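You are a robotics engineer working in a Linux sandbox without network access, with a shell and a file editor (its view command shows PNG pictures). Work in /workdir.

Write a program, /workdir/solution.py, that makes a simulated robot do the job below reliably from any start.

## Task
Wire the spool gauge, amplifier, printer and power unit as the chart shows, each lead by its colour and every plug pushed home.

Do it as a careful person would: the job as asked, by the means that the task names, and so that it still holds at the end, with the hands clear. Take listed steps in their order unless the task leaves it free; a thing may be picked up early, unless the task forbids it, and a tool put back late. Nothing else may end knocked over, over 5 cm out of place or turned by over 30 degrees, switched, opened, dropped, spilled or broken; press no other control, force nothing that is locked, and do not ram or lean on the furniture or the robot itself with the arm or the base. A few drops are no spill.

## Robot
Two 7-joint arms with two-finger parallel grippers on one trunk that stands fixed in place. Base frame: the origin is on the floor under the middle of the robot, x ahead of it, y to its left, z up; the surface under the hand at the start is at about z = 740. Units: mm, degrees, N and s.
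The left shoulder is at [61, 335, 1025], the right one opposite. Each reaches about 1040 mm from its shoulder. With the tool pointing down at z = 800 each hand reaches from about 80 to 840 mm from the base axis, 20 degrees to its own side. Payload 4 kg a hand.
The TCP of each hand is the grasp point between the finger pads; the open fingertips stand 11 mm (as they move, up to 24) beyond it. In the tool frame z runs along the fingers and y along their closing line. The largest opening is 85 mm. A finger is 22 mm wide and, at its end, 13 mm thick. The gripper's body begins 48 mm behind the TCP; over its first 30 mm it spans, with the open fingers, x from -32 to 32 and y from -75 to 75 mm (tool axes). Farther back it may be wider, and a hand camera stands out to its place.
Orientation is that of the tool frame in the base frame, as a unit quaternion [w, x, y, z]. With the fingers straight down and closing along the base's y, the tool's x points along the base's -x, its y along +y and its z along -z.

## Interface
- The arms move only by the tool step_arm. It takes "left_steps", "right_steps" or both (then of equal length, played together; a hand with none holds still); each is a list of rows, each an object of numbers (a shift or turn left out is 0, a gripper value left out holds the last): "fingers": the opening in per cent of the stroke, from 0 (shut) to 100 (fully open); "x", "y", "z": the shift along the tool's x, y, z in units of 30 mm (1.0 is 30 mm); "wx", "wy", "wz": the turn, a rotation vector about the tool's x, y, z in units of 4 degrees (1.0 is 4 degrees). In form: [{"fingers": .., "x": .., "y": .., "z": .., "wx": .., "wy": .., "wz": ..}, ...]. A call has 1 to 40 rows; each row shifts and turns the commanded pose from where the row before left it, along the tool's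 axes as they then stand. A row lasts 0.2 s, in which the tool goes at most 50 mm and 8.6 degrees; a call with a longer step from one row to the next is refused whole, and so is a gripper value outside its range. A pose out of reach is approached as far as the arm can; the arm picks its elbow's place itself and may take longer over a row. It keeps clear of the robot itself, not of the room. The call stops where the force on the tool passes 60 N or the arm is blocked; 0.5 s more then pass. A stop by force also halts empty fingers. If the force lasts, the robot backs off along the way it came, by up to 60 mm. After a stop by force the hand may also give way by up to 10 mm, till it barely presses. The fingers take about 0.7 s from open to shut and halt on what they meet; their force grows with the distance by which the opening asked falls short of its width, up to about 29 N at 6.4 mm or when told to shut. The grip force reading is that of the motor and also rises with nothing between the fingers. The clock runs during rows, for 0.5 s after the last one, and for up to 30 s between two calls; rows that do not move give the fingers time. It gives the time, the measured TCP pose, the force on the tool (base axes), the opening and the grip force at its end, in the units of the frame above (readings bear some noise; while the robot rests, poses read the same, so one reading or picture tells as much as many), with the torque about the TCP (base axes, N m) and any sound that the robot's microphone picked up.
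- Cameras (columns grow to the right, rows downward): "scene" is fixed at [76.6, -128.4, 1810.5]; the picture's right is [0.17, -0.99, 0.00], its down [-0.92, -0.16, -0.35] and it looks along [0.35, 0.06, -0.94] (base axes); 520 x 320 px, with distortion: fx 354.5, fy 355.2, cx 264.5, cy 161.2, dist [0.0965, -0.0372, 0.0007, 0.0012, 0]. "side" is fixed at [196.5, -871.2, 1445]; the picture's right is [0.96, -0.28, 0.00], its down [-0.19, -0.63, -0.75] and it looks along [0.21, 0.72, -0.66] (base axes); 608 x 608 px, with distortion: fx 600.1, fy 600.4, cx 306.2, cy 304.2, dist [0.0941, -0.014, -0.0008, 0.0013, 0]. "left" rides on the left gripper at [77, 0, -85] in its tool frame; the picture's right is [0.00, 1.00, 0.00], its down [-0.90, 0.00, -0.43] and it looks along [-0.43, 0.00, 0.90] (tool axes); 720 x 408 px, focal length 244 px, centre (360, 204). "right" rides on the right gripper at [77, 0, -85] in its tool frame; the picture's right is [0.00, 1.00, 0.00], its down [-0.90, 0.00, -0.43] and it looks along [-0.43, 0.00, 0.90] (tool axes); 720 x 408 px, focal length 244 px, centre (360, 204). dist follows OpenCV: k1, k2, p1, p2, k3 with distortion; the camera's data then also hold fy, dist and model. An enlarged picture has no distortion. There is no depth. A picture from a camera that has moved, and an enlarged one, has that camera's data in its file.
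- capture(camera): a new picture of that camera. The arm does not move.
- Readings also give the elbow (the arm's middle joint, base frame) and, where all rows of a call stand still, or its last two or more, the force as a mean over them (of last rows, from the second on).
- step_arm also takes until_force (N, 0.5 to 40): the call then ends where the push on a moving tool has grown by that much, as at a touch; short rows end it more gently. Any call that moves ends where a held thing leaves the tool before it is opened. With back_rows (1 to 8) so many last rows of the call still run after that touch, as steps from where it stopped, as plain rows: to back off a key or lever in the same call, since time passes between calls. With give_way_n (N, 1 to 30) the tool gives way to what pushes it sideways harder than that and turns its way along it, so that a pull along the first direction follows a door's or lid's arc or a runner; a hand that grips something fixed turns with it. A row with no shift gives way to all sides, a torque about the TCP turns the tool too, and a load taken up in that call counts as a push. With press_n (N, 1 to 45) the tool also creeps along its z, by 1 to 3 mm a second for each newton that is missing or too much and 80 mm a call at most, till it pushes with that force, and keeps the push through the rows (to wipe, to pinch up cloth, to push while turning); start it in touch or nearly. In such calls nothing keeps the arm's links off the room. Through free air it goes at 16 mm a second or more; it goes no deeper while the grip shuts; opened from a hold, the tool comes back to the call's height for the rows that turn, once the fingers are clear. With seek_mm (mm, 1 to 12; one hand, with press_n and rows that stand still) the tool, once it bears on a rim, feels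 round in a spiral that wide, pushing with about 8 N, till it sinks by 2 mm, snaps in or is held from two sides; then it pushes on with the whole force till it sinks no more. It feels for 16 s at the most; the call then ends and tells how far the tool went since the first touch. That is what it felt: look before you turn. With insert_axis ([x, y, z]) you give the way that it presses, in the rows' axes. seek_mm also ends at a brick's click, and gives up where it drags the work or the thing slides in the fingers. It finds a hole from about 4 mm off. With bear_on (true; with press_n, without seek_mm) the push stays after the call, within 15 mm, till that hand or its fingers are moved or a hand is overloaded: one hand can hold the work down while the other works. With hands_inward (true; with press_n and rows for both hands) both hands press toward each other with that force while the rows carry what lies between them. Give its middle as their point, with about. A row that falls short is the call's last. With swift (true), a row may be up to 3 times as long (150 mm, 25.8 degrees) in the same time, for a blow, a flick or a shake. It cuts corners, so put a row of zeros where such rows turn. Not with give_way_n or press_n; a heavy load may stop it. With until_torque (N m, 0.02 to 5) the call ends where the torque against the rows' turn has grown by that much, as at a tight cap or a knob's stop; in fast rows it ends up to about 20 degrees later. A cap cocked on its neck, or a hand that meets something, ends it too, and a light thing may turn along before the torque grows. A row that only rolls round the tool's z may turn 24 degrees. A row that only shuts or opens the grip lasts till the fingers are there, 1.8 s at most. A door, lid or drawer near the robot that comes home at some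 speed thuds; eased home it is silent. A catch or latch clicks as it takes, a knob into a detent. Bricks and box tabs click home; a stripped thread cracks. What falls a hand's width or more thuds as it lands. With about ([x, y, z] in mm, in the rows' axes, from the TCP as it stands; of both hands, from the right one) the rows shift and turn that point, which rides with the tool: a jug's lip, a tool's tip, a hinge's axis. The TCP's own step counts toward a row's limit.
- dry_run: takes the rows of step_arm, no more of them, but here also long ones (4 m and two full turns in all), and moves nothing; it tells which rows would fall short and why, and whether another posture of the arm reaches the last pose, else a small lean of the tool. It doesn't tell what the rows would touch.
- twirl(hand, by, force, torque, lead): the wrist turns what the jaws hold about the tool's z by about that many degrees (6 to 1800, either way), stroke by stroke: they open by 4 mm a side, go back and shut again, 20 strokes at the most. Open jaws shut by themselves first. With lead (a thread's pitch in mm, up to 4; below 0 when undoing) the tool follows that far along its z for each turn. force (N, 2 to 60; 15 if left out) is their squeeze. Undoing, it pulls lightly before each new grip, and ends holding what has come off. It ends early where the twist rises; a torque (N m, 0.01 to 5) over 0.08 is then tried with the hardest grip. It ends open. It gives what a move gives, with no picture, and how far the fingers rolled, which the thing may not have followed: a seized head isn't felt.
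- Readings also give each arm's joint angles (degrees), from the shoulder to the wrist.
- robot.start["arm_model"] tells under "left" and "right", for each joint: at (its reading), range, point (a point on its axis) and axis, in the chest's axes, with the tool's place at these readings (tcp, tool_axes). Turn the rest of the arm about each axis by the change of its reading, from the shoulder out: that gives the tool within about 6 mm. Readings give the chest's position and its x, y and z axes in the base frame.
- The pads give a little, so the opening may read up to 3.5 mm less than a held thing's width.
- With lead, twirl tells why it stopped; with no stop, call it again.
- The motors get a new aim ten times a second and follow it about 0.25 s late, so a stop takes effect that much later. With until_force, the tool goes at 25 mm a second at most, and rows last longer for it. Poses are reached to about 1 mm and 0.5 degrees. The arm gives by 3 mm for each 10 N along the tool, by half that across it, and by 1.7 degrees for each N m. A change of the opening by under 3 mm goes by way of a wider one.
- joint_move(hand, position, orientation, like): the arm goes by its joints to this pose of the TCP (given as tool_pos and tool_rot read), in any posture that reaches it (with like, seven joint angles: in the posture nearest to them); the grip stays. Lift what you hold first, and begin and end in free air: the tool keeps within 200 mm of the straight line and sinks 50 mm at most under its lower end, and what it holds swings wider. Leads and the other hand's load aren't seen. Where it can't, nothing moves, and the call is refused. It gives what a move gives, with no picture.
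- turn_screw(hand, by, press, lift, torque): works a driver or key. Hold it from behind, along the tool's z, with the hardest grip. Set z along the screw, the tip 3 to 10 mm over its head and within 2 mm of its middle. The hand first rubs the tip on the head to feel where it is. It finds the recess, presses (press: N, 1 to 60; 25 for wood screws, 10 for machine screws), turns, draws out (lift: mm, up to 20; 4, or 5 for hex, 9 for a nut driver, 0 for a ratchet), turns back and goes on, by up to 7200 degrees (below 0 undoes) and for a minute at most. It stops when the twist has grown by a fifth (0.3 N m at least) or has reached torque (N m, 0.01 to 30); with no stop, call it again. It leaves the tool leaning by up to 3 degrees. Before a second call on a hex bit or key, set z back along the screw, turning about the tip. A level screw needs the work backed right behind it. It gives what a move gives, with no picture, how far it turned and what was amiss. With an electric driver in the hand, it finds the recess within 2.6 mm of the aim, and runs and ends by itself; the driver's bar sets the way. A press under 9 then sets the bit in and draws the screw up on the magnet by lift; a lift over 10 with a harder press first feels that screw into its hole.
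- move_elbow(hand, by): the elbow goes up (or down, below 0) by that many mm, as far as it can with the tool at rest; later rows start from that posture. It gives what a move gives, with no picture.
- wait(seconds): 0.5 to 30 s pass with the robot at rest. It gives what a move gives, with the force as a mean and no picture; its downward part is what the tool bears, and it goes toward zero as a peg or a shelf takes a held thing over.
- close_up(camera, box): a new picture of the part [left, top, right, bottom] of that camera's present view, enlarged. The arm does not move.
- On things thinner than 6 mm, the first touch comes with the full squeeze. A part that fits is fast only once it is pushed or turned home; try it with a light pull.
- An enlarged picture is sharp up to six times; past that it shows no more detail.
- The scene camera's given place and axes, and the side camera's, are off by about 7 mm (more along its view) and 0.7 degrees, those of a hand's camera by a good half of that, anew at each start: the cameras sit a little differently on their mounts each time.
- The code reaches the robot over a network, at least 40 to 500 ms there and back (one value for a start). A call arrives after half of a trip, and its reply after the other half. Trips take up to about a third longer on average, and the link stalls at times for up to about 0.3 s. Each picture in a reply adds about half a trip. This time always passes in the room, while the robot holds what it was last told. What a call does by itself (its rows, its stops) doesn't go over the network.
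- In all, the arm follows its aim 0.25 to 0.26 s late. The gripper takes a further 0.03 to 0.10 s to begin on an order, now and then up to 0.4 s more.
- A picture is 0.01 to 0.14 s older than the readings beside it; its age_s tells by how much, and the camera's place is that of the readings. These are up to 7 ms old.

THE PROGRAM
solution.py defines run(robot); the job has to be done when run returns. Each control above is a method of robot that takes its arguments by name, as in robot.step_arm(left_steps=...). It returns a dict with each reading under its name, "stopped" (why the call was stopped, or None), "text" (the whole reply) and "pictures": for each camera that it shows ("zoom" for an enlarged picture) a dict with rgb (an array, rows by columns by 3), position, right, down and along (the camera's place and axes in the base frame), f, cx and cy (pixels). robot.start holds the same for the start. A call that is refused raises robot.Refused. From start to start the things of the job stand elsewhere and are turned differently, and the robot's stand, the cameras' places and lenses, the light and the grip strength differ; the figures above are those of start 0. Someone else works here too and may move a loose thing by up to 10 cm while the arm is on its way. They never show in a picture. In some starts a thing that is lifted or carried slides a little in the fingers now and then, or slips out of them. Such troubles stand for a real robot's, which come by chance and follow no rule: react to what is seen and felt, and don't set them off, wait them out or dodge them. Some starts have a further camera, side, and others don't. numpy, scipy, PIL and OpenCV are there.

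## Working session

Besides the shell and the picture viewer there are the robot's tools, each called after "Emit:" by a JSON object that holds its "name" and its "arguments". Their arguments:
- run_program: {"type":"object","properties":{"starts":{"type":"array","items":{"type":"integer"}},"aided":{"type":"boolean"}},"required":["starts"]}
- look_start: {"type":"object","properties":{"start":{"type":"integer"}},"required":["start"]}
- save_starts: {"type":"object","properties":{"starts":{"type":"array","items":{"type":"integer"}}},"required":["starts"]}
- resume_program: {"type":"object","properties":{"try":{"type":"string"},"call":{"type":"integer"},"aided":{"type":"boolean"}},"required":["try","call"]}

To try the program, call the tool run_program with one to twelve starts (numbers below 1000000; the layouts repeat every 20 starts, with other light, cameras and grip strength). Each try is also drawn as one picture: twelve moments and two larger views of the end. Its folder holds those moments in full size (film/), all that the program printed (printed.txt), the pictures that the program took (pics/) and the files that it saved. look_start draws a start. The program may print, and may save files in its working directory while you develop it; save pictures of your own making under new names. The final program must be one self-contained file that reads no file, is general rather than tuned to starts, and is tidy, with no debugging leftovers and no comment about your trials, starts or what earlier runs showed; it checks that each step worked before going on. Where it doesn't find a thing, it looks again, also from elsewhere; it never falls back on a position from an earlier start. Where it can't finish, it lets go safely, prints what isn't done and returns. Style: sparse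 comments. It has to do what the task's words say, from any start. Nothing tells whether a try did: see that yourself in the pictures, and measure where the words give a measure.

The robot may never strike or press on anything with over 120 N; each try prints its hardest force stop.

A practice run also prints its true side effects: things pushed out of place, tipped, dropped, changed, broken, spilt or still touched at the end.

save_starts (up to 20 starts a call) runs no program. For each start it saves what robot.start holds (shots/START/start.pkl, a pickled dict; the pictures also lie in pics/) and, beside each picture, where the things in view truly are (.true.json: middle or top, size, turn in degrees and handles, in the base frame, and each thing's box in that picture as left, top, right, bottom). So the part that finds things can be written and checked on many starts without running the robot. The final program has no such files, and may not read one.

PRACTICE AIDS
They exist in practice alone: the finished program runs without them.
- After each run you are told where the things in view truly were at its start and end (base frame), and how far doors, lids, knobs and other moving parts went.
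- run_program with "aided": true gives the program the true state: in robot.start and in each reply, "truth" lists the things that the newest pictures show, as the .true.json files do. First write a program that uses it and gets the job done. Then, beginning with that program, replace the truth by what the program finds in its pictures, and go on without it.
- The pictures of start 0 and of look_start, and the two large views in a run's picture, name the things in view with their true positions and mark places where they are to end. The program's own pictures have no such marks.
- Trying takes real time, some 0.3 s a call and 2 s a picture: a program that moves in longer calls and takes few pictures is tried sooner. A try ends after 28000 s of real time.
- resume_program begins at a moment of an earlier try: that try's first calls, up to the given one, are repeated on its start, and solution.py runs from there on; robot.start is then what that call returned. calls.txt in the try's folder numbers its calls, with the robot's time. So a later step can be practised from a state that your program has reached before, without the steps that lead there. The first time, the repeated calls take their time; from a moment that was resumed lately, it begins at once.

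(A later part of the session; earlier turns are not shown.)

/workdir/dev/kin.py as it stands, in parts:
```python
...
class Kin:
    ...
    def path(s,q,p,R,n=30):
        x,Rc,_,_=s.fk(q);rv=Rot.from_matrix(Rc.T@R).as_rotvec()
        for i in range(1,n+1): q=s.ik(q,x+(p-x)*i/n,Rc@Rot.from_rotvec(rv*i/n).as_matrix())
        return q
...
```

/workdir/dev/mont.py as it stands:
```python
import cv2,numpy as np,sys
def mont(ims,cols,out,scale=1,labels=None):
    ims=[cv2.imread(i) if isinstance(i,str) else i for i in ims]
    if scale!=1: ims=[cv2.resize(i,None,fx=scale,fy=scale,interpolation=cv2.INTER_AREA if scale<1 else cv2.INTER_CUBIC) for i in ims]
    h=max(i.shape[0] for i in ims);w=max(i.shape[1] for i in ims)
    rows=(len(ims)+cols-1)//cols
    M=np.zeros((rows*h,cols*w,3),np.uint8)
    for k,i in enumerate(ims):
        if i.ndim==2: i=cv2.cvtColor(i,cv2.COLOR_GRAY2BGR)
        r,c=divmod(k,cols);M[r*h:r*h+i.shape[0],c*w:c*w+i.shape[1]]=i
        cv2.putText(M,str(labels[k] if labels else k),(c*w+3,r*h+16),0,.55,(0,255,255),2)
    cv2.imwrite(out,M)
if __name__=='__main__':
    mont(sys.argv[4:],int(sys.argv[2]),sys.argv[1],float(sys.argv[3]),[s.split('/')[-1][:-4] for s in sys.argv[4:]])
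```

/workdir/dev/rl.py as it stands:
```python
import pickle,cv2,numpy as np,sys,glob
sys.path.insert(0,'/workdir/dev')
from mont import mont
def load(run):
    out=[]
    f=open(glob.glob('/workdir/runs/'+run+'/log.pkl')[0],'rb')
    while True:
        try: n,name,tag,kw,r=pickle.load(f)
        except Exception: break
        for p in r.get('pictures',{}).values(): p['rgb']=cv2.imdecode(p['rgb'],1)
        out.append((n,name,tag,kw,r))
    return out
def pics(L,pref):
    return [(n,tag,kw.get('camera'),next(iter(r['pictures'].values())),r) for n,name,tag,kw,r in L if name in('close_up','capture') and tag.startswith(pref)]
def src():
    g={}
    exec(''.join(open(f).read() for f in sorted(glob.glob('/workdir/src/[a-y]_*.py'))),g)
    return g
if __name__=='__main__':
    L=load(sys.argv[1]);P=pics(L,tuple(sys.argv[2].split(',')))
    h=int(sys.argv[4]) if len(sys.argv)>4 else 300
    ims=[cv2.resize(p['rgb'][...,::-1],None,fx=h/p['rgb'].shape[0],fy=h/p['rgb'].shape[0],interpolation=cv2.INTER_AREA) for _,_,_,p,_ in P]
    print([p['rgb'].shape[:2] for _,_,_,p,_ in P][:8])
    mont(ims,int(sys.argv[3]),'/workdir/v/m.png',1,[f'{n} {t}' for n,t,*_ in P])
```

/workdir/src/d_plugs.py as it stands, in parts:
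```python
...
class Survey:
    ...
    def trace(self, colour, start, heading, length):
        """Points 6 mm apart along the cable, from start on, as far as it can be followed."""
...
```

View /workdir/start0/pics/000_side.png

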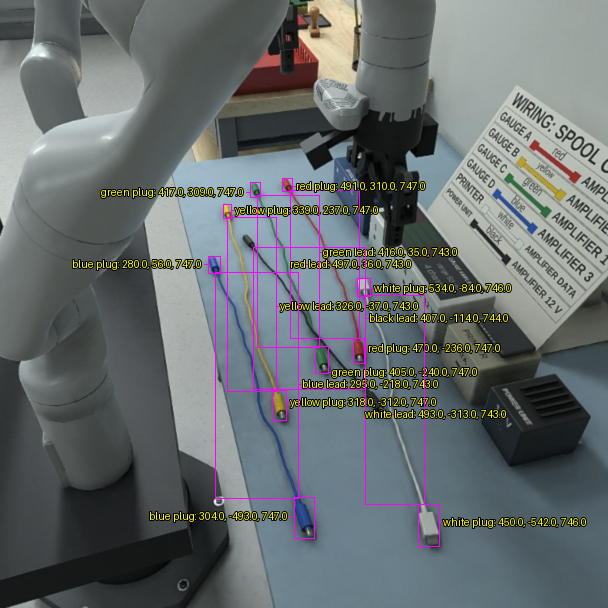

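```bash
cd /workdir && for s in 2; do grep -v '^   #' runs/007_start$s/trace.txt | grep -v 'loose_plugs\|fit_plug\|shoot_row\|watch\|carry -> True\|look_at_socket  \|check_hold  \|look_closely  \|lower -> -\?0\|push_home  \|connect ->\|deliver ->\|pick  \|deliver  ' | cut -c1-130 | head -230; done
```

```text
. [5 36s] find_units 
..   table_outline -> (-343.8 -601.2 590.0)
..   feel_table -> 747.1
..   calibrate -> (<[[589.6, -5.2, 787.4], [588.8, 275.1, 787.4], [590.3, -235.5, 787.4], [590.6, -355.9, 787.4]] h0.16 (np.float6
..   table_outline -> (-338.8 -598.8 590.0)
. [32 84s] read_wiring 
..   read_chart -> {red:((gauge A) (amplifier 2)) yellow:((gauge B) (amplifier 4)) green:((gauge C) (amplifier 1)) blue:((gauge D)
. [37 94s] connect  <red [ 424.2 -145.1  754.6] h-110 p0.0 s1.05> (amplifier 2)
..   look_closely -> (<red [ 421.8 -148.1  755.1] h-108 p1.7 s1.03> )
..   finger_lift -> 4.0
..   pick -> None
. [49 120s] connect  <green [ 410.2 -228.2  754.6] h-85 p0.0 s1.04> (amplifier 1)
..   look_closely -> (<green [ 406.8 -232.   755. ] h-87 p1.8 s0.98> )
..   finger_lift -> 0.0
...   lower -> -1.2
..   pick -> <hold [-3.5  0.  18.1] lt7.9>
...   check_hold -> <hold [-3.5  0.  18.1] lt7.9>
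...   push_home -> True
...   look_at_socket -> <green [577.6 114.4 787.4] h1 p0.4 s1.21>
. [67 160s] connect  <white [353.1  97.4 753.1] h95 p0.0 s1.05> (amplifier DATA)
..   look_closely -> (<white [350.6 100.1 753.1] h95 p1.1 s0.81> )
..   finger_lift -> 0.0
..   pick -> <hold [-4.1  0.  20.7] lt7.9>
...   check_hold -> <hold [-4.1  0.  20.7] lt7.9>
...   push_home -> True
...   look_at_socket -> <white [576.9 -77.2 787.2] h0 p-1.3 s0.85>
. [85 200s] connect  <yellow [ 345.8 -257.8  754.6] h-115 p0.0 s1.05> (amplifier 4)
..   look_closely -> (<yellow [ 342.3 -260.9  754.6] h-113 p1.3 s1.04> )
..   finger_lift -> 4.0
..   pick -> None
. [97 226s] connect  <white [ 401.9 -403.9  753.1] h-75 p0.0 s1.05> (printer DATA)
..   look_closely -> (<white [ 398.7 -403.3  753.6] h-74 p2.7 s0.76> )
..   finger_lift -> 0.0
..   pick -> <hold [-3.4  0.  20.1] lt7.9>
...   check_hold -> <hold [-3.4  0.  20.1] lt7.9>
...   push_home -> True
...   look_at_socket -> <white [ 578.2 -235.6  787.4] h0 p-1.0 s0.86>
. [115 265s] connect  <blue [279.1 176.5 754.6] h95 p0.0 s1.02> (gauge D)
..   look_closely -> (<blue [276.  179.5 754.6] h96 p1.2 s0.96> )
..   finger_lift -> 0.0
..   pick -> <hold [-4.7  0.  19.3] lt8.2>
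...   check_hold -> <hold [-4.7  0.  19.3] lt8.2>
...   push_home -> True
...   look_at_socket -> <blue [576.2 203.1 787.5] h0 p0.1 s1.03>
. [133 306s] connect  <blue [ 327.7 -237.4  754.6] h-100 p0.0 s1.04> (amplifier 3)
..   look_closely -> (<blue [ 323.7 -240.4  754.7] h-100 p1.6 s0.96> )
..   finger_lift -> 0.0
..   pick -> None
. [149 340s] connect  <red [ 427.5 -144.4  754.6] h-110 p0.0 s1.05> (amplifier 2)
.. [149 340s] shift_lead  <red [ 427.5 -144.4  754.6] h-110 p0.0 s1.05>
... [149 340s] tow  red array(74, 3)
...   tow -> True
. [159 362s] connect  <green [344.7 396.6 754.6] h110 p0.0 s1.05> (gauge C)
..   look_closely -> (<green [341.2 399.7 754.6] h109 p1.1 s0.99> )
..   finger_lift -> 0.0
..   pick -> <hold [-3.8  0.  19.9] lt8.2>
...   check_hold -> <hold [-3.1  0.  20.9] lt6.3>
...   push_home -> True
...   look_at_socket -> <green [575.9 251.5 787.7] h-0 p1.1 s1.20>
. [177 403s] connect  <black [ 439.3 -339.8  753.7] h-100 p0.0 s0.83> (power unit 12 V)
..   look_closely -> (<black [ 432.8 -344.1  753.4] h-104 p1.8 s0.78> )
..   finger_lift -> 0.0
..   pick -> <hold [-4.4  0.  20.1] lt7.9>
...   check_hold -> <hold [-4.4  0.  20.1] lt7.9>
...   push_home -> True
...   look_at_socket -> <black [ 576.3 -356.   787.5] h1 p1.2 s0.90>
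. [195 444s] connect  <yellow [420.1 270.1 754.6] h75 p0.0 s1.02> (gauge B)
..   look_closely -> (<yellow [417.7 272.  754.6] h73 p0.8 s1.01> )
..   finger_lift -> 0.0
..   pick -> <hold [-3.9  0.  19.3] lt8.2>
...   check_hold -> <hold [-3.  0. 20.] lt6.5>
...   push_home -> True
...   look_at_socket -> <yellow [576.5 299.  787.6] h0 p0.8 s1.23>
. [213 483s] connect  <yellow [ 387.5 -172.7  754.6] h-100 p0.0 s1.04> (amplifier 4)
..   look_closely -> (<yellow [ 383.1 -177.   754.5] h-101 p1.6 s1.03> )
..   finger_lift -> 4.0
..   pick -> None
. [225 508s] connect  <blue [ 331.5 -236.6  754.6] h-100 p0.0 s1.05> (amplifier 3)
.. [225 508s] shift_lead  <blue [ 331.5 -236.6  754.6] h-100 p0.0 s1.05>
... [225 508s] tow  blue array(74, 3)
...   tow -> True
. [235 530s] connect  <black [240.2 228.1 753.7] h-45 p0.0 s0.87> (amplifier 12 V)
..   look_closely -> (None )
. [242 544s] connect  <black [522.5  21.9 753.7] h65 p0.0 s0.84> (amplifier 12 V)
..   look_closely -> (<black [518.2  23.  753.2] h68 p1.2 s0.79> )
..   finger_lift -> 0.0
...   lower -> 1.3
..   pick -> None
. [258 575s] connect  <red [ 427.5 -144.4  754.6] h-110 p0.0 s1.05> (amplifier 2)
..   look_closely -> (<red [ 423.4 -147.8  755.1] h-108 p1.4 s1.03> )
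..   finger_lift -> 0.0
..   pick -> <hold [-3.7  0.  19.5] lt8.2>
...   check_hold -> <hold [-3.7  0.  19.5] lt8.2>
...   push_home -> True
...   look_at_socket -> <red [577.8  66.1 787.5] h1 p0.5 s1.21>
. [276 615s] connect  <yellow [ 452.5 -156.3  754.6] h-105 p0.0 s1.03> (amplifier 4)
..   look_closely -> (<yellow [ 447.6 -159.5  754.7] h-104 p1.6 s1.02> )
..   finger_lift -> 4.0
..   pick -> None
. [288 641s] connect  <black [521.5  22.4 753.7] h65 p0.0 s0.70> (amplifier 12 V)
.. [288 641s] shift_lead  <black [521.5  22.4 753.7] h65 p0.0 s0.70>
... [288 641s] tow  black array(22, 3)
...   tow -> True
. [298 662s] connect  <blue [ 330.7 -234.6  754.6] h-100 p0.0 s1.04> (amplifier 3)
..   look_closely -> (<blue [ 328.7 -238.4  754.8] h-97 p1.8 s1.00> )
..   finger_lift -> 0.0
..   pick -> None
. [314 696s] connect  <red [465.9 419.  754.6] h95 p0.0 s1.05> (gauge A)
..   look_closely -> (<red [463.2 419.2 754.7] h93 p0.9 s0.99> )
..   finger_lift -> 0.0
..   pick -> <hold [-4.6  0.  19.5] lt7.7>
...   check_hold -> <hold [-4.6  0.  19.5] lt7.7>
...   push_home -> True
...   look_at_socket -> <red [576.8 347.2 787.6] h0 p0.6 s1.26>
. [332 738s] connect  <yellow [ 460.  -155.   754.6] h-100 p0.0 s1.03> (amplifier 4)
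.. [332 738s] shift_lead  <yellow [ 460.  -155.   754.6] h-100 p0.0 s1.03>
... [332 738s] tow  yellow array(74, 3)
...   tow -> True
. [342 758s] connect  <black [519.5  19.1 753.7] h65 p0.0 s0.69> (amplifier 12 V)
..   look_closely -> (<black [521.3  23.  753.6] h64 p-1.4 s0.57> )
..   finger_lift -> 4.0
...   lower -> -1.3
..   pick -> None
. [354 782s] connect  <blue [ 334.  -235.4  754.6] h-100 p0.0 s1.05> (amplifier 3)
.. [354 782s] shift_lead  <blue [ 334.  -235.4  754.6] h-100 p0.0 s1.05>
... [354 782s] tow  blue array(74, 3)
...   tow -> True
. [364 804s] connect  <yellow [ 456.8 -157.5  754.6] h-100 p0.0 s1.02> (amplifier 4)
..   look_closely -> (<yellow [ 454.3 -160.2  754.7] h-97 p1.6 s1.01> )
..   finger_lift -> 4.0
..   pick -> None
. [376 828s] connect  <black [522.8  18.1 753.7] h70 p0.0 s0.68> (amplifier 12 V)
.. [376 828s] shift_lead  <black [522.8  18.1 753.7] h70 p0.0 s0.68>
... [376 828s] tow  black array(22, 3)
...   tow -> True
. [386 849s] connect  <blue [ 327.  -234.1  754.6] h-100 p0.0 s1.04> (amplifier 3)
..   look_closely -> (<blue [ 324.9 -237.3  754.8] h-98 p1.7 s1.00> )
..   finger_lift -> 0.0
..   pick -> <hold [-4.4  0.  18.6] lt8.1>
...   check_hold -> <hold [-4.4  0.  18.6] lt8.1>
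...   push_home -> True
...   look_at_socket -> <blue [577.9  18.6 787.4] h-0 p0.8 s1.22>
. [404 888s] connect  <yellow [ 460.  -158.8  754.6] h-95 p0.0 s1.03> (amplifier 4)
.. [404 888s] shift_lead  <yellow [ 460.  -158.8  754.6] h-95 p0.0 s1.03>
... [404 888s] tow  yellow array(12, 3)
....   lower -> -1.0
...   tow -> True
. [415 915s] connect  <black [521.6  13.6 753.7] h-120 p0.0 s0.69> (amplifier 12 V)
.. [415 915s] shift_lead  <black [521.6  13.6 753.7] h-120 p0.0 s0.69>
... [415 915s] tow  black array(5, 3)
...   tow -> False
... [415 915s] rake  array(5, 3)
...   rake -> False
... [415 915s] tow  black array(5, 3)
...   tow -> False
. [418 919s] connect  <black [521.6  13.6 753.7] h-120 p0.0 s0.69> (amplifier 12 V)
.. [418 919s] shift_lead  <black [521.6  13.6 753.7] h-120 p0.0 s0.69>
... [418 919s] tow  black array(5, 3)
...   tow -> False
... [418 919s] rake  array(5, 3)
...   rake -> False
... [418 919s] tow  black array(5, 3)
...   tow -> False
. [421 923s] connect  <black [521.5  14.9 753.7] h-120 p0.0 s0.70> (amplifier 12 V)
.. [421 923s] shift_lead  <black [521.5  14.9 753.7] h-120 p0.0 s0.70>
... [421 923s] tow  black array(5, 3)
...   tow -> False
... [421 923s] rake  array(5, 3)
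....   lower -> 29.3
...   rake -> True
. [431 941s] connect  <yellow [ 455.6 -106.8  754.6] h-90 p0.0 s1.03> (amplifier 4)
..   look_closely -> (<yellow [ 450.5 -111.9  754.6] h-88 p0.4 s1.05> )
..   finger_lift -> 0.0
..   pick -> <hold [-3.6  0.  19. ] lt8.0>
...   check_hold -> <hold [-3.8  0.  20.7] lt14.6>
...   push_home -> True
...   look_at_socket -> <yellow [578.  -29.4 787.5] h0 p0.9 s1.24>
. [449 981s] connect  <black [524.   19.4 753.7] h65 p0.0 s0.61> (amplifier 12 V)
..   look_closely -> (<black [520.   10.5 754. ] h65 p2.3 s0.64> )
..   finger_lift -> None
.. [452 988s] shift_lead  <black [520.   10.5 754. ] h65 p2.3 s0.64>
... [452 988s] tow  black array(22, 3)
....   lower -> 1.0
...   tow -> True
. [462 1006s] connect  <black [522.   14.1 753.7] h70 p0.0 s0.59> (amplifier 12 V)
..   look_closely -> (<black [518.9  18.6 753.5] h251 p2.2 s0.67> )
..   look_closely -> (<black [519.8  11.1 753.7] h242 p-0.2 s0.55> )
.. [468 1021s] shift_lead  <black [519.8  11.1 753.7] h-118 p-0.2 s0.55>
... [468 1021s] tow  black array(5, 3)
...   tow -> False
... [468 1021s] rake  array(5, 3)
...   rake -> False
... [468 1021s] tow  black array(5, 3)
...   tow -> False
. [471 1027s] connect  <black [522.   14.1 753.7] h70 p0.0 s0.58> (amplifier 12 V)
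..   look_closely -> (<black [518.2   6.9 753.7] h67 p0.4 s0.62> )
..   finger_lift -> None
.. [474 1033s] shift_lead  <black [518.2   6.9 753.7] h67 p0.4 s0.62>
... [474 1033s] tow  black array(74, 3)
...   tow -> True
. [484 1052s] connect  <black [520.3  22.4 753.7] h-115 p0.0 s0.60> (amplifier 12 V)
.. [484 1052s] shift_lead  <black [520.3  22.4 753.7] h-115 p0.0 s0.60>
... [484 1052s] tow  black array(5, 3)
...   tow -> False
... [484 1052s] rake  array(5, 3)
....   lower -> 1.1
...   rake -> True
. [494 1073s] connect  <black [497.8  24.8 753.7] h85 p0.0 s0.80> (amplifier 12 V)
..   look_closely -> (<black [497.   13.7 754. ] h84 p-0.1 s0.61> )
..   finger_lift -> None
.. [497 1080s] shift_lead  <black [497.   13.7 754. ] h84 p-0.1 s0.61>
... [497 1080s] tow  black array(74, 3)
....   lower -> -1.1
...   tow -> True
. [507 1098s] connect  <black [495.   26.1 753.7] h90 p0.0 s0.79> (amplifier 12 V)
..   look_closely -> (<black [497.8   8.2 753.6] h82 p-0.6 s0.58> )
..   finger_lift -> None
.. [510 1105s] shift_lead  <black [497.8   8.2 753.6] h82 p-0.6 s0.58>
... [510 1105s] tow  black array(74, 3)
...   tow -> True
. [520 1124s] connect  <black [495.8  24.8 753.7] h90 p0.0 s0.82> (amplifier 12 V)
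..   look_closely -> (<black [497.6   8.  753.6] h82 p-0.8 s0.57> )
..   finger_lift -> None
.. [523 1131s] shift_lead  <black [497.6   8.  753.6] h82 p-0.8 s0.57>
... [523 1131s] tow  black array(74, 3)
...   tow -> True
. [533 1149s] connect  <black [495.   24.8 753.7] h90 p0.0 s0.81> (amplifier 12 V)
..   look_closely -> (<black [496.7  13.5 753.8] h84 p-0.9 s0.57> )
..   finger_lift -> None
.. [536 1156s] shift_lead  <black [496.7  13.5 753.8] h84 p-0.9 s0.57>
```

View /workdir/runs/007_start2/film.png

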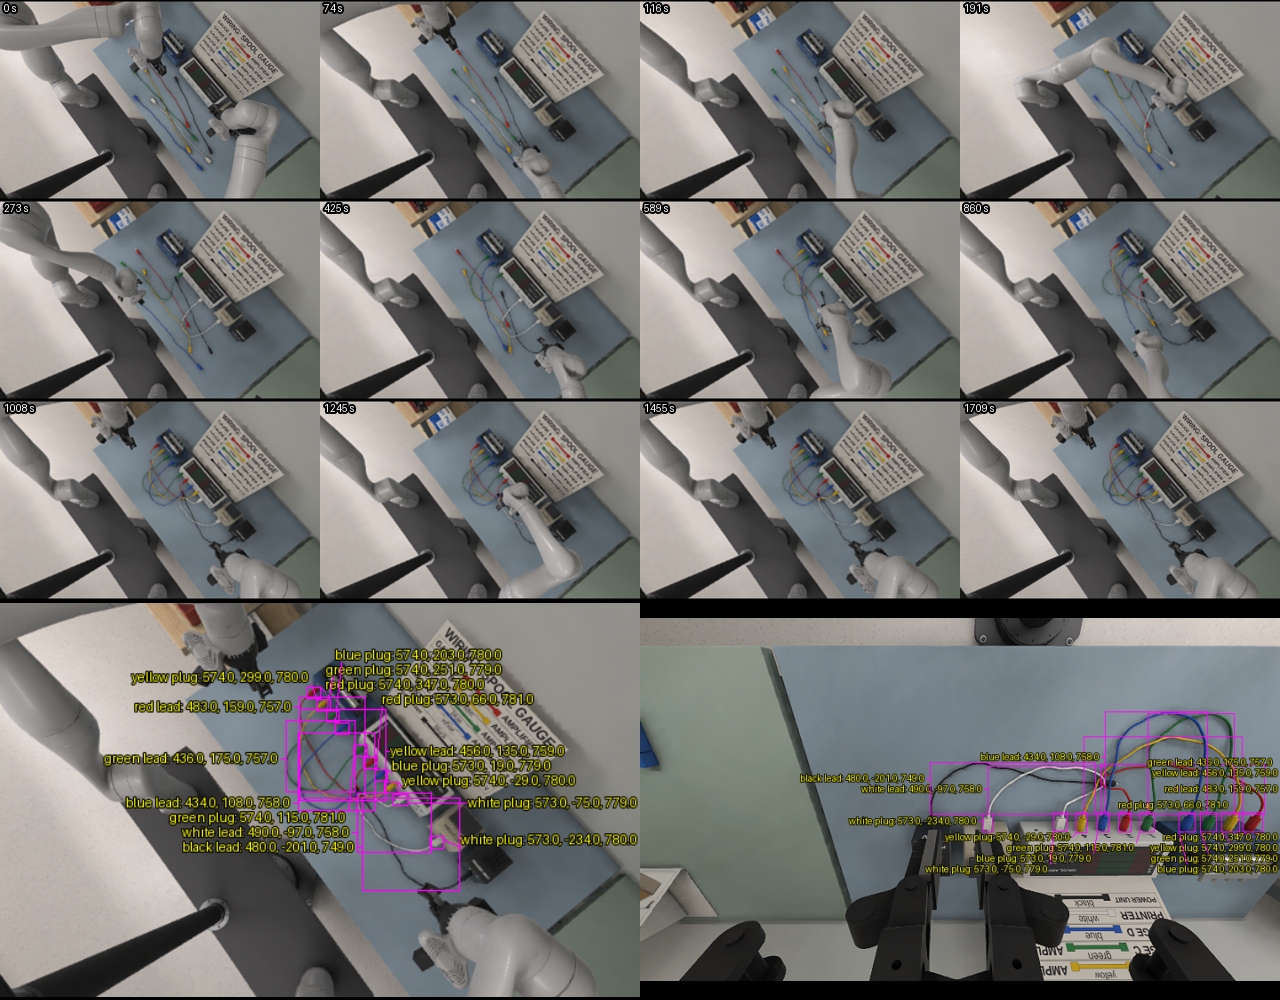

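```bash
cd /workdir && grep -n -B8 'feel_table' runs/007_start2/trace.txt | cut -c1-330; for s in 7 16; do grep 'feel_table\|calibrate' runs/007_start$s/trace.txt | cut -c1-400; done; grep 'calibrate' runs/007_start2/trace.txt | cut -c1-400
```

```text
33-.. [23 63s] watch 
34-   # 24 step_arm 67.7 l [402.1, 321.3, 1095.6] F[-0.2, -0.1, 0.1] w85.0 q[-54, 11, -67, 91, -168, -83, -14] r [403.7, -297.4, 1093.8] F[-0.2, -0.5, -0.1] w85.0 q[-55, 27, -93, 91, -152, -90, -37] 
35-   # 25 close_up left watch 
36-   # 26 close_up right watch 
37-..   table_outline -> (-343.8 -601.2 590.0)
38-   # 27 step_arm 73.3 r [413.5, -313.6, 785.8] F[-0.5, 0.5, 0.3] w24.0 q[-34, 43, -54, 130, -104, -36, -76] 
39-   # 28 step_arm 75.9 r [414.2, -313.8, 772.1] F[-0.5, -0.1, 0.1] w24.0 q[-33, 45, -51, 130, -100, -35, -79] ['stopped in row 7 (right hand): the force on the tool changed by as much as was asked; the commanded pose now l']
40-   # 29 step_arm 78.0 r [414.4, -312.8, 864.7] F[-0.6, 0.6, -0.5] w24.0 q[-45, 35, -68, 125, -126, -45, -57] 
41:..   feel_table -> 747.1
..   feel_table -> 740.0
..   calibrate -> (<[[539.7, -155.1, 780.2], [540.5, 124.8, 780.2], [538.8, -385.0, 780.2], [538.2, -504.4, 780.2]] h-0.16 (np.float64(-340.0), np.float64(-596.25), np.float64(587.5))> {left:[ 0.8  2.  -0.7 -0.3 -0.7  0.3] right:[-3.   0.7 -4.6  0.4 -0.1  0.4]})
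..   feel_table -> 740.4
..   calibrate -> (<[[589.8, -204.2, 780.7], [589.0, 75.9, 780.7], [590.6, -434.1, 780.7], [591.2, -554.4, 780.7]] h0.14 (np.float64(-340.0), np.float64(-598.75), np.float64(591.25))> {left:[-2.2  3.4 -2.6  0.4  0.1 -0.8] right:[ 2.4 -2.3  0.3 -0.7 -0.1 -0.3]})
..   calibrate -> (<[[589.6, -5.2, 787.4], [588.8, 275.1, 787.4], [590.3, -235.5, 787.4], [590.6, -355.9, 787.4]] h0.16 (np.float64(-343.75), np.float64(-601.25), np.float64(590.0))> {left:[-2.9  6.6 -5.4  0.1  0.6 -0.2] right:[ 0.8  2.1 -3.5 -0.1  0.2  0.1]})
```

```bash
cd /workdir && cat > dev/tr.sh <<'E'
#!/bin/sh
# short trace
grep -v '^   #' runs/$1/trace.txt | grep -v 'loose_plugs\|fit_plug\|shoot_row\|watch\|carry -> True\|look_at_socket  \|check_hold  \|look_closely  \|lower -> -\?0\|push_home  \|connect ->\|deliver ->\|pick  \|deliver  \|table_outline\|read_\|push_home -> True' | cut -c1-130 | sed 's/p0.0 //; s/  */ /g'
E
chmod +x dev/tr.sh; dev/tr.sh 007_start7 | head -170
```

```text
. [5 31s] find_units 
.. feel_table -> 740.0
.. calibrate -> (<[[539.7, -155.1, 780.2], [540.5, 124.8, 780.2], [538.8, -385.0, 780.2], [538.2, -504.4, 780.2]] h-0.16 (np.flo
. [37 75s] connect <red [490.5 112.6 747.4] h90 s1.05> (gauge A)
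.. [37 75s] shift_lead <red [490.5 112.6 747.4] h90 s1.05>
... [37 75s] tow red array(22, 3)
... tow -> False
... [37 75s] rake array(30, 3)
.... lower -> 1.3
... rake -> True
. [47 91s] connect <red [ 490.2 -434.9 747.4] h-90 s1.05> (amplifier 2)
.. [47 91s] shift_lead <red [ 490.2 -434.9 747.4] h-90 s1.05>
... [47 91s] tow red array(22, 3)
... tow -> False
... [47 91s] rake array(30, 3)
.... lower -> 1.2
... rake -> True
. [58 111s] connect <white [412.8 36.5 745.9] h90 s1.05> (amplifier DATA)
.. look_closely -> (<white [410.6 39.9 745.7] h93 p-1.0 s0.84> )
.. finger_lift -> 4.0
... lower -> 1.4
.. pick -> <hold [-3.2 0. 26. ] lt7.9>
... check_hold -> <hold [-0.6 0. 26.7] lt5.8>
... look_at_socket -> <white [ 524.3 -227.2 780.2] h-0 p-1.6 s0.80>
. [77 145s] connect <green [ 399.2 -358.4 747.4] h-115 s1.05> (amplifier 1)
.. look_closely -> (<green [ 398.3 -358.4 747.6] h-114 p1.1 s1.03> )
.. finger_lift -> 4.0
.. pick -> <hold [-2.8 0. 22.6] lt8.2>
... check_hold -> <hold [-1.7 0. 23.1] lt7.3>
... look_at_socket -> <green [523.5 -34.6 780.2] h0 p-0.3 s1.22>
. [96 180s] connect <black [313.8 -45.2 746.5] h100 s1.05> (amplifier 12 V)
.. look_closely -> (<black [312.6 -44. 747. ] h101 p0.7 s0.86> )
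.. finger_lift -> 4.0
.. pick -> <hold [-4.4 0. 24.1] lt8.3>
... check_hold -> <hold [-2.9 0. 24.2] lt8.2>
... look_at_socket -> <black [ 523.7 -274.8 780.2] h-1 p-0.4 s1.09>
. [115 214s] connect <blue [326.6 47.5 747.4] h85 s1.05> (gauge D)
.. look_closely -> (<blue [326.9 48.1 747.7] h85 p1.7 s1.01> )
.. finger_lift -> 0.0
.. pick -> <hold [-2.4 0. 19.8] lt8.2>
... check_hold -> <hold [-2.4 0. 19.8] lt8.2>
... look_at_socket -> <blue [525.6 53.1 780.3] h1 p-0.1 s1.09>
. [133 245s] connect <white [ 404.1 -383.5 745.9] h-85 s1.00> (printer DATA)
.. look_closely -> (<white [ 399.5 -389.1 745.7] h-90 p0.4 s0.41> )
.. finger_lift -> 0.0
... lower -> -1.5
.. pick -> None
. [150 274s] connect <green [429.4 181.7 747.4] h85 s1.05> (gauge C)
.. look_closely -> (<green [429.1 181. 747.6] h84 p1.5 s1.02> )
.. finger_lift -> 0.0
.. pick -> <hold [-2.7 0. 19.7] lt8.2>
... check_hold -> <hold [-2.7 0. 19.7] lt8.2>
... look_at_socket -> <green [525.8 101. 780.4] h0 p0.6 s1.24>
. [168 305s] connect <yellow [ 273.1 -285.1 747.4] h-90 s1.01> (amplifier 4)
.. look_closely -> (<yellow [ 272.6 -286.8 747.6] h-92 p0.9 s1.05> )
.. finger_lift -> 0.0
... lower -> 5.2
.. pick -> <hold [-2.2 0. 24.2] lt8.4>
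... check_hold -> <hold [-2.2 0. 24.2] lt8.4>
... push_home -> False
... check_hold -> <hold [-1. 0. 25.9] lt15.1>
... look_at_socket -> <yellow [ 523.1 -178.6 780.2] h0 p0.8 s1.22>
. [192 360s] connect <blue [522.5 23.7 747.4] h5 s0.81> (amplifier 3)
.. look_closely -> (<blue [537.5 62.9 747.9] h2 p-0.0 s0.57> )
.. [195 365s] shift_lead <blue [537.5 62.9 747.9] h2 p-0.0 s0.57>
... [195 365s] tow blue array(5, 3)
... tow -> False
... [195 365s] rake array(5, 3)
... rake -> False
... [195 365s] tow blue array(5, 3)
... tow -> False
. [198 369s] connect <black [ 520.9 -285.1 746.5] h0 s0.70> (power unit 12 V)
.. [202 369s] shift_lead <black [ 520.9 -285.1 746.5] h0 s0.70>
... [202 369s] tow black array(22, 3)
... tow -> False
... [216 369s] rake array(30, 3)
.... lower -> 6.0
... rake -> True
. [227 394s] connect <yellow [289.6 253.4 747.4] h90 s1.03> (gauge B)
.. look_closely -> (<yellow [289. 252.1 747.5] h90 p1.4 s1.04> )
.. finger_lift -> 0.0
... lower -> 1.0
.. pick -> <hold [-4.4 0. 20.2] lt8.2>
... check_hold -> <hold [-6.4 0. 20.7] lt6.2>
... look_at_socket -> <yellow [525.8 149.2 780.4] h0 p0.5 s1.28>
. [245 424s] connect <blue [ 284.1 -390.6 747.4] h-100 s1.04> (amplifier 3)
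.. look_closely -> (<blue [ 283.3 -392.8 747.6] h-99 p1.4 s1.02> )
.. finger_lift -> 0.0
.. pick -> <hold [-4.6 0. 19. ] lt7.6>
... check_hold -> <hold [-4.6 0. 19. ] lt7.6>
... look_at_socket -> <blue [ 524.1 -130.6 780.2] h-0 p0.1 s1.18>
. [264 458s] connect <white [ 399.1 -383.4 745.9] h-85 s1.01> (printer DATA)
.. [264 458s] shift_lead <white [ 399.1 -383.4 745.9] h-85 s1.01>
... [264 458s] tow white array(48, 3)
.... lower -> 1.1
... tow -> True
. [282 483s] connect <black [ 415.3 -561.5 746.5] h-50 s1.03> (power unit 12 V)
.. look_closely -> (<black [ 415.2 -560.4 746.2] h-49 p1.4 s0.88> )
.. finger_lift -> 0.0
.. pick -> <hold [-1.6 0. 19.8] lt7.8>
... check_hold -> <hold [-1.6 0. 19.8] lt7.8>
... look_at_socket -> <black [ 524.3 -504.7 780.2] h-0 p-0.1 s0.91>
. [301 513s] connect <white [ 393. -318.9 745.9] h-75 s0.99> (printer DATA)
.. look_closely -> (<white [ 394.7 -323.6 746.3] h-78 p2.3 s0.70> )
.. finger_lift -> 4.0
.. pick -> <hold [-1.5 0. 24.3] lt8.1>
.. [310 525s] put_down left <hold [-1.5 0. 24.3] lt8.1> [369.7 -0. 739.9]
... lower -> 1.8
. [319 540s] connect <red [ 426.5 -429.8 747.4] h-95 s1.05> (amplifier 2)
.. [323 540s] shift_lead <red [ 426.5 -429.8 747.4] h-95 s1.05>
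... [323 540s] tow red array(74, 3)
... tow -> True
. [336 566s] connect <white [378.8 -39.1 745.9] h0 s1.05> (printer DATA)
.. look_closely -> (<white [379.4 -32.2 746.1] h-4 p1.9 s0.53> )
.. finger_lift -> 4.0
... lower -> -1.1
.. pick -> None
. [349 587s] connect <red [ 443.7 -349.8 747.4] h-60 s1.05> (amplifier 2)
.. look_closely -> (<red [ 442.3 -351.5 747.9] h-62 p1.5 s1.06> )
.. finger_lift -> 0.0
.. pick -> <hold [-4.6 0. 18.8] lt7.8>
... check_hold -> <hold [-4.6 0. 18.8] lt7.8>
... look_at_socket -> <red [524. -82.3 780.3] h-0 p0.4 s1.22>
. [368 619s] connect <white [379.6 -40.4 745.9] h0 s1.05> (printer DATA)
.. [368 619s] shift_lead <white [379.6 -40.4 745.9] h0 s1.05>
... [368 619s] tow white array(11, 3)
.... lower -> 3.7
... tow -> True
. [381 652s] connect <red [410.6 136.5 747.4] h130 s0.99> (gauge A)
.. look_closely -> (<red [411.3 135.6 747.8] h129 p1.3 s1.02> )
.. finger_lift -> None
.. [384 658s] shift_lead <red [411.3 135.6 747.8] h129 p1.3 s1.02>
... [384 658s] tow red array(63, 3)
.... lower -> 1.0
... tow -> True
. [395 684s] connect <red [448.2 15.2 747.4] h135 s0.96> (gauge A)
.. [395 684s] shift_lead <red [448.2 15.2 747.4] h135 s0.96>
... [395 684s] tow red array(29, 3)
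.... lower -> 4.7
... tow -> True
. [408 707s] connect <red [449.2 15.4 747.4] h130 s0.87> (gauge A)
.. [408 707s] shift_lead <red [449.2 15.4 747.4] h130 s0.87>
... [408 707s] tow red array(74, 3)
.... lower -> 4.7
... tow -> True
. [421 727s] connect <red [451.7 -3.9 747.4] h135 s0.81> (gauge A)
.. [421 727s] shift_lead <red [451.7 -3.9 747.4] h135 s0.81>
... [421 727s] tow red array(74, 3)
.... lower -> 4.0
... tow -> True
. [434 750s] connect <red [521. -55. 747.4] h15 s0.93> (gauge A)
.. [434 750s] shift_lead <red [521. -55. 747.4] h15 s0.93>
... [434 750s] tow red array(22, 3)
.... lower -> 4.6
... tow -> True
. [446 770s] connect <red [521. -56.3 747.4] h10 s0.93> (gauge A)
.. [446 770s] shift_lead <red [521. -56.3 747.4] h10 s0.93>
... [446 770s] tow red array(22, 3)
.... lower -> 24.8
... tow -> True
. [457 787s] connect <red [521. -56.3 747.4] h15 s0.95> (gauge A)
.. [457 787s] shift_lead <red [521. -56.3 747.4] h15 s0.95>
... [457 787s] tow red array(22, 3)
... tow -> True
. [470 808s] connect <white [288.8 -46.9 745.9] h15 s1.01> (printer DATA)
.. look_closely -> (<white [293.1 -39.9 745.4] h4 p-1.4 s0.42> )
.. finger_lift -> 4.0
... lower -> 2.1
.. pick -> None
. [482 828s] connect <white [290.8 -48.1 745.9] h10 s1.01> (printer DATA)
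```

```bash
cd /workdir && grep -h -A2 'changed by as much' runs/007_start{0,7,16}/trace.txt | grep -v '^--' | sed 's/q\[[^]]*\]//; s/the force on the tool changed.*//' | cut -c1-130 | head -90
```

```text
   # 27 step_arm 63.5 r [418.4, -440.2, 765.1] F[-0.3, -0.2, 0.4] w23.5  ['stopped in row 10 (right hand): 
   # 28 step_arm 64.9 r [418.0, -441.1, 864.4] F[-0.5, 0.7, 0.2] w23.5  
..   feel_table -> 740.1
   # 194 step_arm 382.8 r [310.3, -323.9, 765.4] F[0.1, -0.8, -0.2] w24.8  ['stopped in row 9 (right hand): 
   # 195 step_arm 383.6 r [310.4, -323.9, 765.5] F[-0.2, 0.0, -0.5] w24.8  
...   lower -> -0.4
   # 249 step_arm 479.1 r [433.0, -96.3, 776.4] F[0.5, 0.7, 2.4] w22.4  ['stopped in row 7 (right hand): 
   # 250 step_arm 479.8 r [433.1, -95.2, 776.8] F[0.0, -0.2, 0.8] w22.8  
...   lower -> 10.9
   # 28 step_arm 59.9 r [362.1, -479.0, 765.0] F[-0.9, 0.8, -0.5] w23.9  ['stopped in row 9 (right hand): 
   # 29 step_arm 61.3 r [362.8, -480.0, 864.1] F[-0.1, -0.1, -0.2] w23.9  
..   feel_table -> 740.0
   # 220 step_arm 382.8 r [477.5, -285.3, 769.8] F[0.2, 0.4, 1.9] w0.0  ['stopped in row 21 (right hand): 
   # 221 step_arm 384.4 r [478.5, -284.7, 771.0] F[-0.4, -0.9, -0.1] w0.0  
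....   lower -> 6.0
   # 313 step_arm 533.0 l [376.2, -24.6, 773.6] F[-1.0, 0.3, 0.9] w17.7  ['stopped in row 9 (left hand): 
   # 314 step_arm 533.8 l [376.1, -24.4, 773.1] F[0.7, -0.1, 0.6] w17.7  
...   lower -> 1.8
   # 328 step_arm 551.9 r [427.8, -388.1, 764.1] F[-0.5, 0.5, 0.3] w20.2  ['stopped in row 8 (right hand): 
   # 329 step_arm 552.8 r [428.8, -388.3, 765.0] F[-0.5, 0.1, -0.4] w20.2  
....   lower -> 0.6
   # 373 step_arm 631.5 r [331.4, -38.5, 768.0] F[-0.5, 0.5, 1.0] w19.4  ['stopped in row 8 (right hand): 
   # 374 step_arm 632.4 r [331.4, -38.5, 768.1] F[-0.5, -0.1, 0.4] w19.4  
....   lower -> 3.7
   # 400 step_arm 692.2 l [481.6, -19.6, 768.8] F[0.0, 1.3, 2.9] w19.8  ['stopped in row 8 (left hand): 
   # 401 step_arm 693.1 l [481.4, -19.5, 769.1] F[-0.8, 1.0, 1.5] w19.8  
....   lower -> 4.7
   # 403 step_arm 701.3 l [483.3, -37.7, 781.8] F[-1.2, 2.2, -1.8] w1.6  ['stopped in row 4 (left hand): 
   # 404 step_arm 702.3 l [480.6, -39.0, 782.1] F[-6.4, 2.2, -1.1] w19.2  
   # 405 step_arm 704.1 l [484.0, -38.1, 882.3] F[-0.1, -0.5, 0.8] w19.6  
   # 413 step_arm 715.6 l [476.6, -15.3, 768.8] F[-0.4, 0.5, 1.2] w20.0  ['stopped in row 9 (left hand): 
   # 414 step_arm 716.4 l [476.0, -15.0, 769.1] F[0.4, 0.7, 2.5] w19.6  
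....   lower -> 4.7
   # 416 step_arm 720.5 l [481.4, -40.8, 786.0] F[-0.7, 4.8, -1.8] w1.1  ['stopped in row 4 (left hand): 
   # 417 step_arm 722.3 l [476.7, -41.3, 785.3] F[-5.9, 1.1, -1.2] w19.6  
   # 418 step_arm 724.1 l [483.1, -42.0, 882.8] F[0.2, -0.6, 0.0] w20.3  ['heard: pop']
   # 426 step_arm 738.3 r [411.4, -193.5, 767.3] F[0.8, -0.2, 0.9] w20.6  ['stopped in row 8 (right hand): 
   # 427 step_arm 739.1 r [411.4, -193.6, 768.4] F[-0.2, 0.8, 1.2] w20.6  
....   lower -> 4.0
   # 429 step_arm 743.6 r [401.8, -234.3, 790.9] F[3.1, 4.1, 0.6] w2.7  ['stopped in row 5 (right hand): 
   # 430 step_arm 745.2 r [401.5, -234.1, 791.0] F[0.4, 0.4, 0.1] w20.0  
   # 431 step_arm 747.0 r [400.3, -235.4, 877.7] F[0.1, -0.2, -0.6] w20.0  
   # 439 step_arm 761.4 r [443.5, -94.9, 768.3] F[0.0, 0.3, 3.2] w20.0  ['stopped in row 8 (right hand): 
   # 440 step_arm 762.3 r [442.9, -94.7, 769.0] F[1.8, 1.0, 1.5] w20.0  
....   lower -> 4.6
   # 451 step_arm 780.0 r [479.7, -66.9, 788.8] F[-2.3, 1.6, 4.5] w19.7  ['stopped in row 4 (right hand): 
   # 452 step_arm 780.9 r [479.7, -67.4, 789.2] F[-2.1, 1.4, 4.6] w19.7  
....   lower -> 24.8
   # 462 step_arm 798.4 r [437.4, -102.2, 764.1] F[0.0, -0.1, 0.5] w19.8  ['stopped in row 8 (right hand): 
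   # 463 step_arm 799.2 r [437.2, -102.0, 765.1] F[-0.3, -0.8, 0.7] w19.8  
....   lower -> 0.7
   # 465 step_arm 802.2 r [430.5, -104.9, 785.8] F[0.1, -0.7, -0.3] w2.4  ['heard: pop', 'stopped in row 3 (right hand): 
   # 466 step_arm 803.2 r [430.6, -104.8, 786.0] F[0.2, 0.7, 0.1] w20.4  
   # 467 step_arm 805.1 r [431.2, -106.5, 881.4] F[-0.7, 0.7, 0.2] w20.4  
   # 476 step_arm 821.3 r [286.4, -40.2, 771.7] F[0.7, -1.1, 1.1] w27.2  ['stopped in row 8 (right hand): 
   # 477 step_arm 822.1 r [287.4, -39.5, 771.8] F[-0.5, -0.3, 1.6] w27.2  
...   lower -> 2.1
   # 487 step_arm 836.7 l [238.8, -53.4, 768.1] F[0.4, 0.0, 3.0] w20.7  ['stopped in row 8 (left hand): 
   # 488 step_arm 837.5 l [238.8, -53.4, 768.1] F[0.4, 0.6, 2.2] w20.7  
....   lower -> 3.7
   # 502 step_arm 853.9 l [278.7, -64.4, 771.3] F[0.1, 0.0, 1.7] w26.9  ['stopped in row 8 (left hand): 
   # 503 step_arm 854.7 l [278.1, -65.2, 771.5] F[0.4, -0.3, 1.0] w26.9  
...   lower -> 1.8
   # 513 step_arm 868.5 l [248.7, -47.9, 766.8] F[-0.3, 0.2, 0.9] w20.1  ['stopped in row 8 (left hand): 
   # 514 step_arm 869.3 l [248.8, -47.9, 766.8] F[0.8, -0.1, 1.3] w20.1  
....   lower -> 2.4
   # 572 step_arm 960.1 l [304.8, 50.3, 771.4] F[-0.4, 0.6, 2.1] w20.2  ['stopped in row 8 (left hand): 
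   # 573 step_arm 960.9 l [304.8, 50.2, 771.5] F[-0.6, 0.9, 2.1] w20.2  
....   lower -> 7.1
   # 625 step_arm 1036.1 l [268.4, 39.1, 770.6] F[-0.1, 0.5, 1.2] w27.3  ['stopped in row 8 (left hand): 
   # 626 step_arm 1036.9 l [268.3, 39.2, 770.9] F[-0.2, -0.4, 1.3] w27.3  
...   lower -> 1.2
   # 637 step_arm 1052.7 l [238.0, 19.9, 764.2] F[0.1, 0.2, 1.4] w19.8  ['stopped in row 9 (left hand): 
   # 638 step_arm 1053.5 l [238.3, 19.7, 765.3] F[0.3, 0.6, -0.1] w19.8  
....   lower -> 0.9
   # 653 step_arm 1074.2 l [252.1, -17.0, 768.3] F[0.4, 0.7, 1.1] w27.4  ['stopped in row 9 (left hand): 
   # 654 step_arm 1075.1 l [252.1, -17.0, 768.4] F[0.2, -0.4, 1.6] w27.4  
...   lower -> -1.3
   # 666 step_arm 1090.8 l [210.5, -31.0, 766.6] F[-0.8, -0.6, 2.0] w19.4  ['stopped in row 8 (left hand): 
   # 667 step_arm 1091.7 l [210.7, -31.7, 767.5] F[-0.4, 0.5, 0.7] w19.4  
....   lower -> 3.1
   # 710 step_arm 1150.1 l [327.3, 61.7, 767.9] F[-0.6, -0.2, 2.0] w20.6  ['stopped in row 8 (left hand): 
   # 711 step_arm 1151.0 l [327.5, 61.7, 767.9] F[-0.2, -0.1, 0.5] w20.6  
....   lower -> 3.5
   # 735 step_arm 1196.1 l [260.2, 65.8, 767.6] F[0.1, 0.8, 1.9] w19.3  ['stopped in row 9 (left hand): 
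   # 736 step_arm 1196.9 l [259.6, 66.4, 767.7] F[0.2, -0.5, 0.4] w19.3  
....   lower -> 3.3
   # 779 step_arm 1253.5 l [330.0, 100.8, 767.9] F[0.0, 0.1, 1.2] w20.0  ['stopped in row 9 (left hand): 
   # 780 step_arm 1254.3 l [330.0, 100.8, 768.0] F[-0.1, 0.5, -0.1] w20.0  
....   lower -> 3.6
```

```bash
cd /workdir && python3 - <<'E'
import sys; sys.path.insert(0,'dev')
from rl import *
L=load('007_start2')
for n,name,tag,kw,r in L[26:30]:
    if name=='step_arm': print(n,{k:(v if not isinstance(v,list) else len(v)) for k,v in kw.items()}); print(r['text'])
E
```

```text
27 {'right_steps': 10}
t: 73.3
left_tool_pos: [402.1, 321.4, 1095.6]
left_tool_rot: [0.001, -0.002, 1.0, 0.001]
left_contact_force: [0.4, 0.0, 0.7]
left_ft_torque: [-0.02, -0.02, 0.0]
left_width: 85.0
left_finger_force: 0.0
left_joint angles: [-54.7, 11.9, -67.8, 91.7, -168.8, -83.7, -14.1]
left_elbow: [102.9, 403.2, 1434.2]
right_tool_pos: [413.5, -313.6, 785.8]
right_tool_rot: [0.07, 0.002, 0.998, 0.0]
right_contact_force: [-0.5, 0.5, 0.3]
right_ft_torque: [0.02, 0.02, -0.01]
right_width: 24.0
right_finger_force: 0.0
right_joint angles: [-34.9, 43.8, -54.3, 130.2, -104.8, -36.7, -76.6]
right_elbow: [290.6, -501.0, 1333.3]
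right joints allow a turn about the tool's z of: [160.0, -260.0]
chest position: [0.0, -0.0, 1024.8]
chest axes: [[1.0, 0.0, 0.0], [0.0, 1.0, 0.0], [0.0, 0.0, 1.0]]
28 {'right_steps': 16, 'until_force': 4}
t: 75.9
left_tool_pos: [402.1, 321.3, 1095.6]
left_tool_rot: [0.001, -0.002, 1.0, 0.001]
left_contact_force: [0.3, -0.4, 0.4]
left_ft_torque: [0.0, 0.02, -0.01]
left_width: 85.0
left_finger_force: 0.0
left_joint angles: [-54.7, 11.9, -67.8, 91.7, -168.8, -83.7, -14.1]
left_elbow: [102.9, 403.2, 1434.2]
right_tool_pos: [414.2, -313.8, 772.1]
right_tool_rot: [0.071, -0.003, 0.997, 0.0]
right_contact_force: [-0.5, -0.1, 0.1]
right_ft_torque: [0.0, 0.04, 0.0]
right_width: 24.0
right_finger_force: 0.1
right_joint angles: [-33.2, 45.4, -51.7, 130.6, -100.7, -35.4, -79.7]
right_elbow: [303.9, -498.9, 1325.0]
right joints allow a turn about the tool's z of: [160.0, -260.0]
chest position: [0.0, -0.0, 1024.8]
chest axes: [[1.0, 0.0, 0.0], [0.0, 1.0, 0.0], [0.0, 0.0, 1.0]]
stopped in row 7 (right hand): the force on the tool changed by as much as was asked; the commanded pose now lies on the row's line, as far along as the tool got
29 {'right_steps': 4}
t: 78.0
left_tool_pos: [402.1, 321.3, 1095.5]
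left_tool_rot: [0.001, -0.001, 1.0, 0.001]
left_contact_force: [-0.1, 0.2, 0.4]
left_ft_torque: [0.0, 0.02, 0.01]
left_width: 85.0
left_finger_force: 0.0
left_joint angles: [-54.6, 12.0, -67.8, 91.7, -168.8, -83.7, -14.1]
left_elbow: [102.9, 403.2, 1434.2]
right_tool_pos: [414.4, -312.8, 864.7]
right_tool_rot: [0.069, 0.002, 0.998, 0.001]
right_contact_force: [-0.6, 0.6, -0.5]
right_ft_torque: [-0.02, 0.06, 0.01]
right_width: 24.0
right_finger_force: 0.0
right_joint angles: [-45.2, 35.9, -68.5, 125.0, -126.2, -45.4, -57.8]
right_elbow: [222.4, -507.0, 1367.4]
right joints allow a turn about the tool's z of: [160.0, -260.0]
chest position: [0.0, -0.0, 1024.8]
chest axes: [[1.0, 0.0, -0.0001], [0.0, 1.0, 0.0], [0.0001, 0.0, 1.0]]
30 {'left_steps': 9, 'right_steps': 9}
t: 84.5
left_tool_pos: [398.6, 323.8, 1101.5]
left_tool_rot: [0.001, -0.002, 1.0, 0.001]
left_contact_force: [0.1, 0.8, 0.6]
left_mean force: [-0.13, -0.05, 0.26]
left_ft_torque: [0.0, 0.0, -0.02]
left_width: 85.0
left_finger_force: 0.0
left_joint angles: [-56.2, 11.0, -68.1, 91.3, -169.7, -84.6, -12.7]
left_elbow: [93.0, 394.6, 1435.4]
right_tool_pos: [400.9, -295.4, 1103.1]
right_tool_rot: [-0.002, 0.001, 1.0, -0.002]
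right_contact_force: [-0.2, -0.5, 0.1]
right_mean force: [-0.12, 0.08, 0.07]
right_ft_torque: [-0.02, 0.0, -0.01]
right_width: 24.0
right_finger_force: 0.1
right_joint angles: [-55.5, 26.0, -91.8, 90.1, -154.0, -90.9, -36.2]
right_elbow: [152.5, -483.0, 1407.1]
left joints allow a turn about the tool's z of: [240.0, -160.0]
right joints allow a turn about the tool's z of: [160.0, -240.0]
chest position: [0.0, -0.0, 1024.8]
chest axes: [[1.0, 0.0, 0.0], [0.0, 1.0, 0.0], [0.0, 0.0, 1.0]]
```

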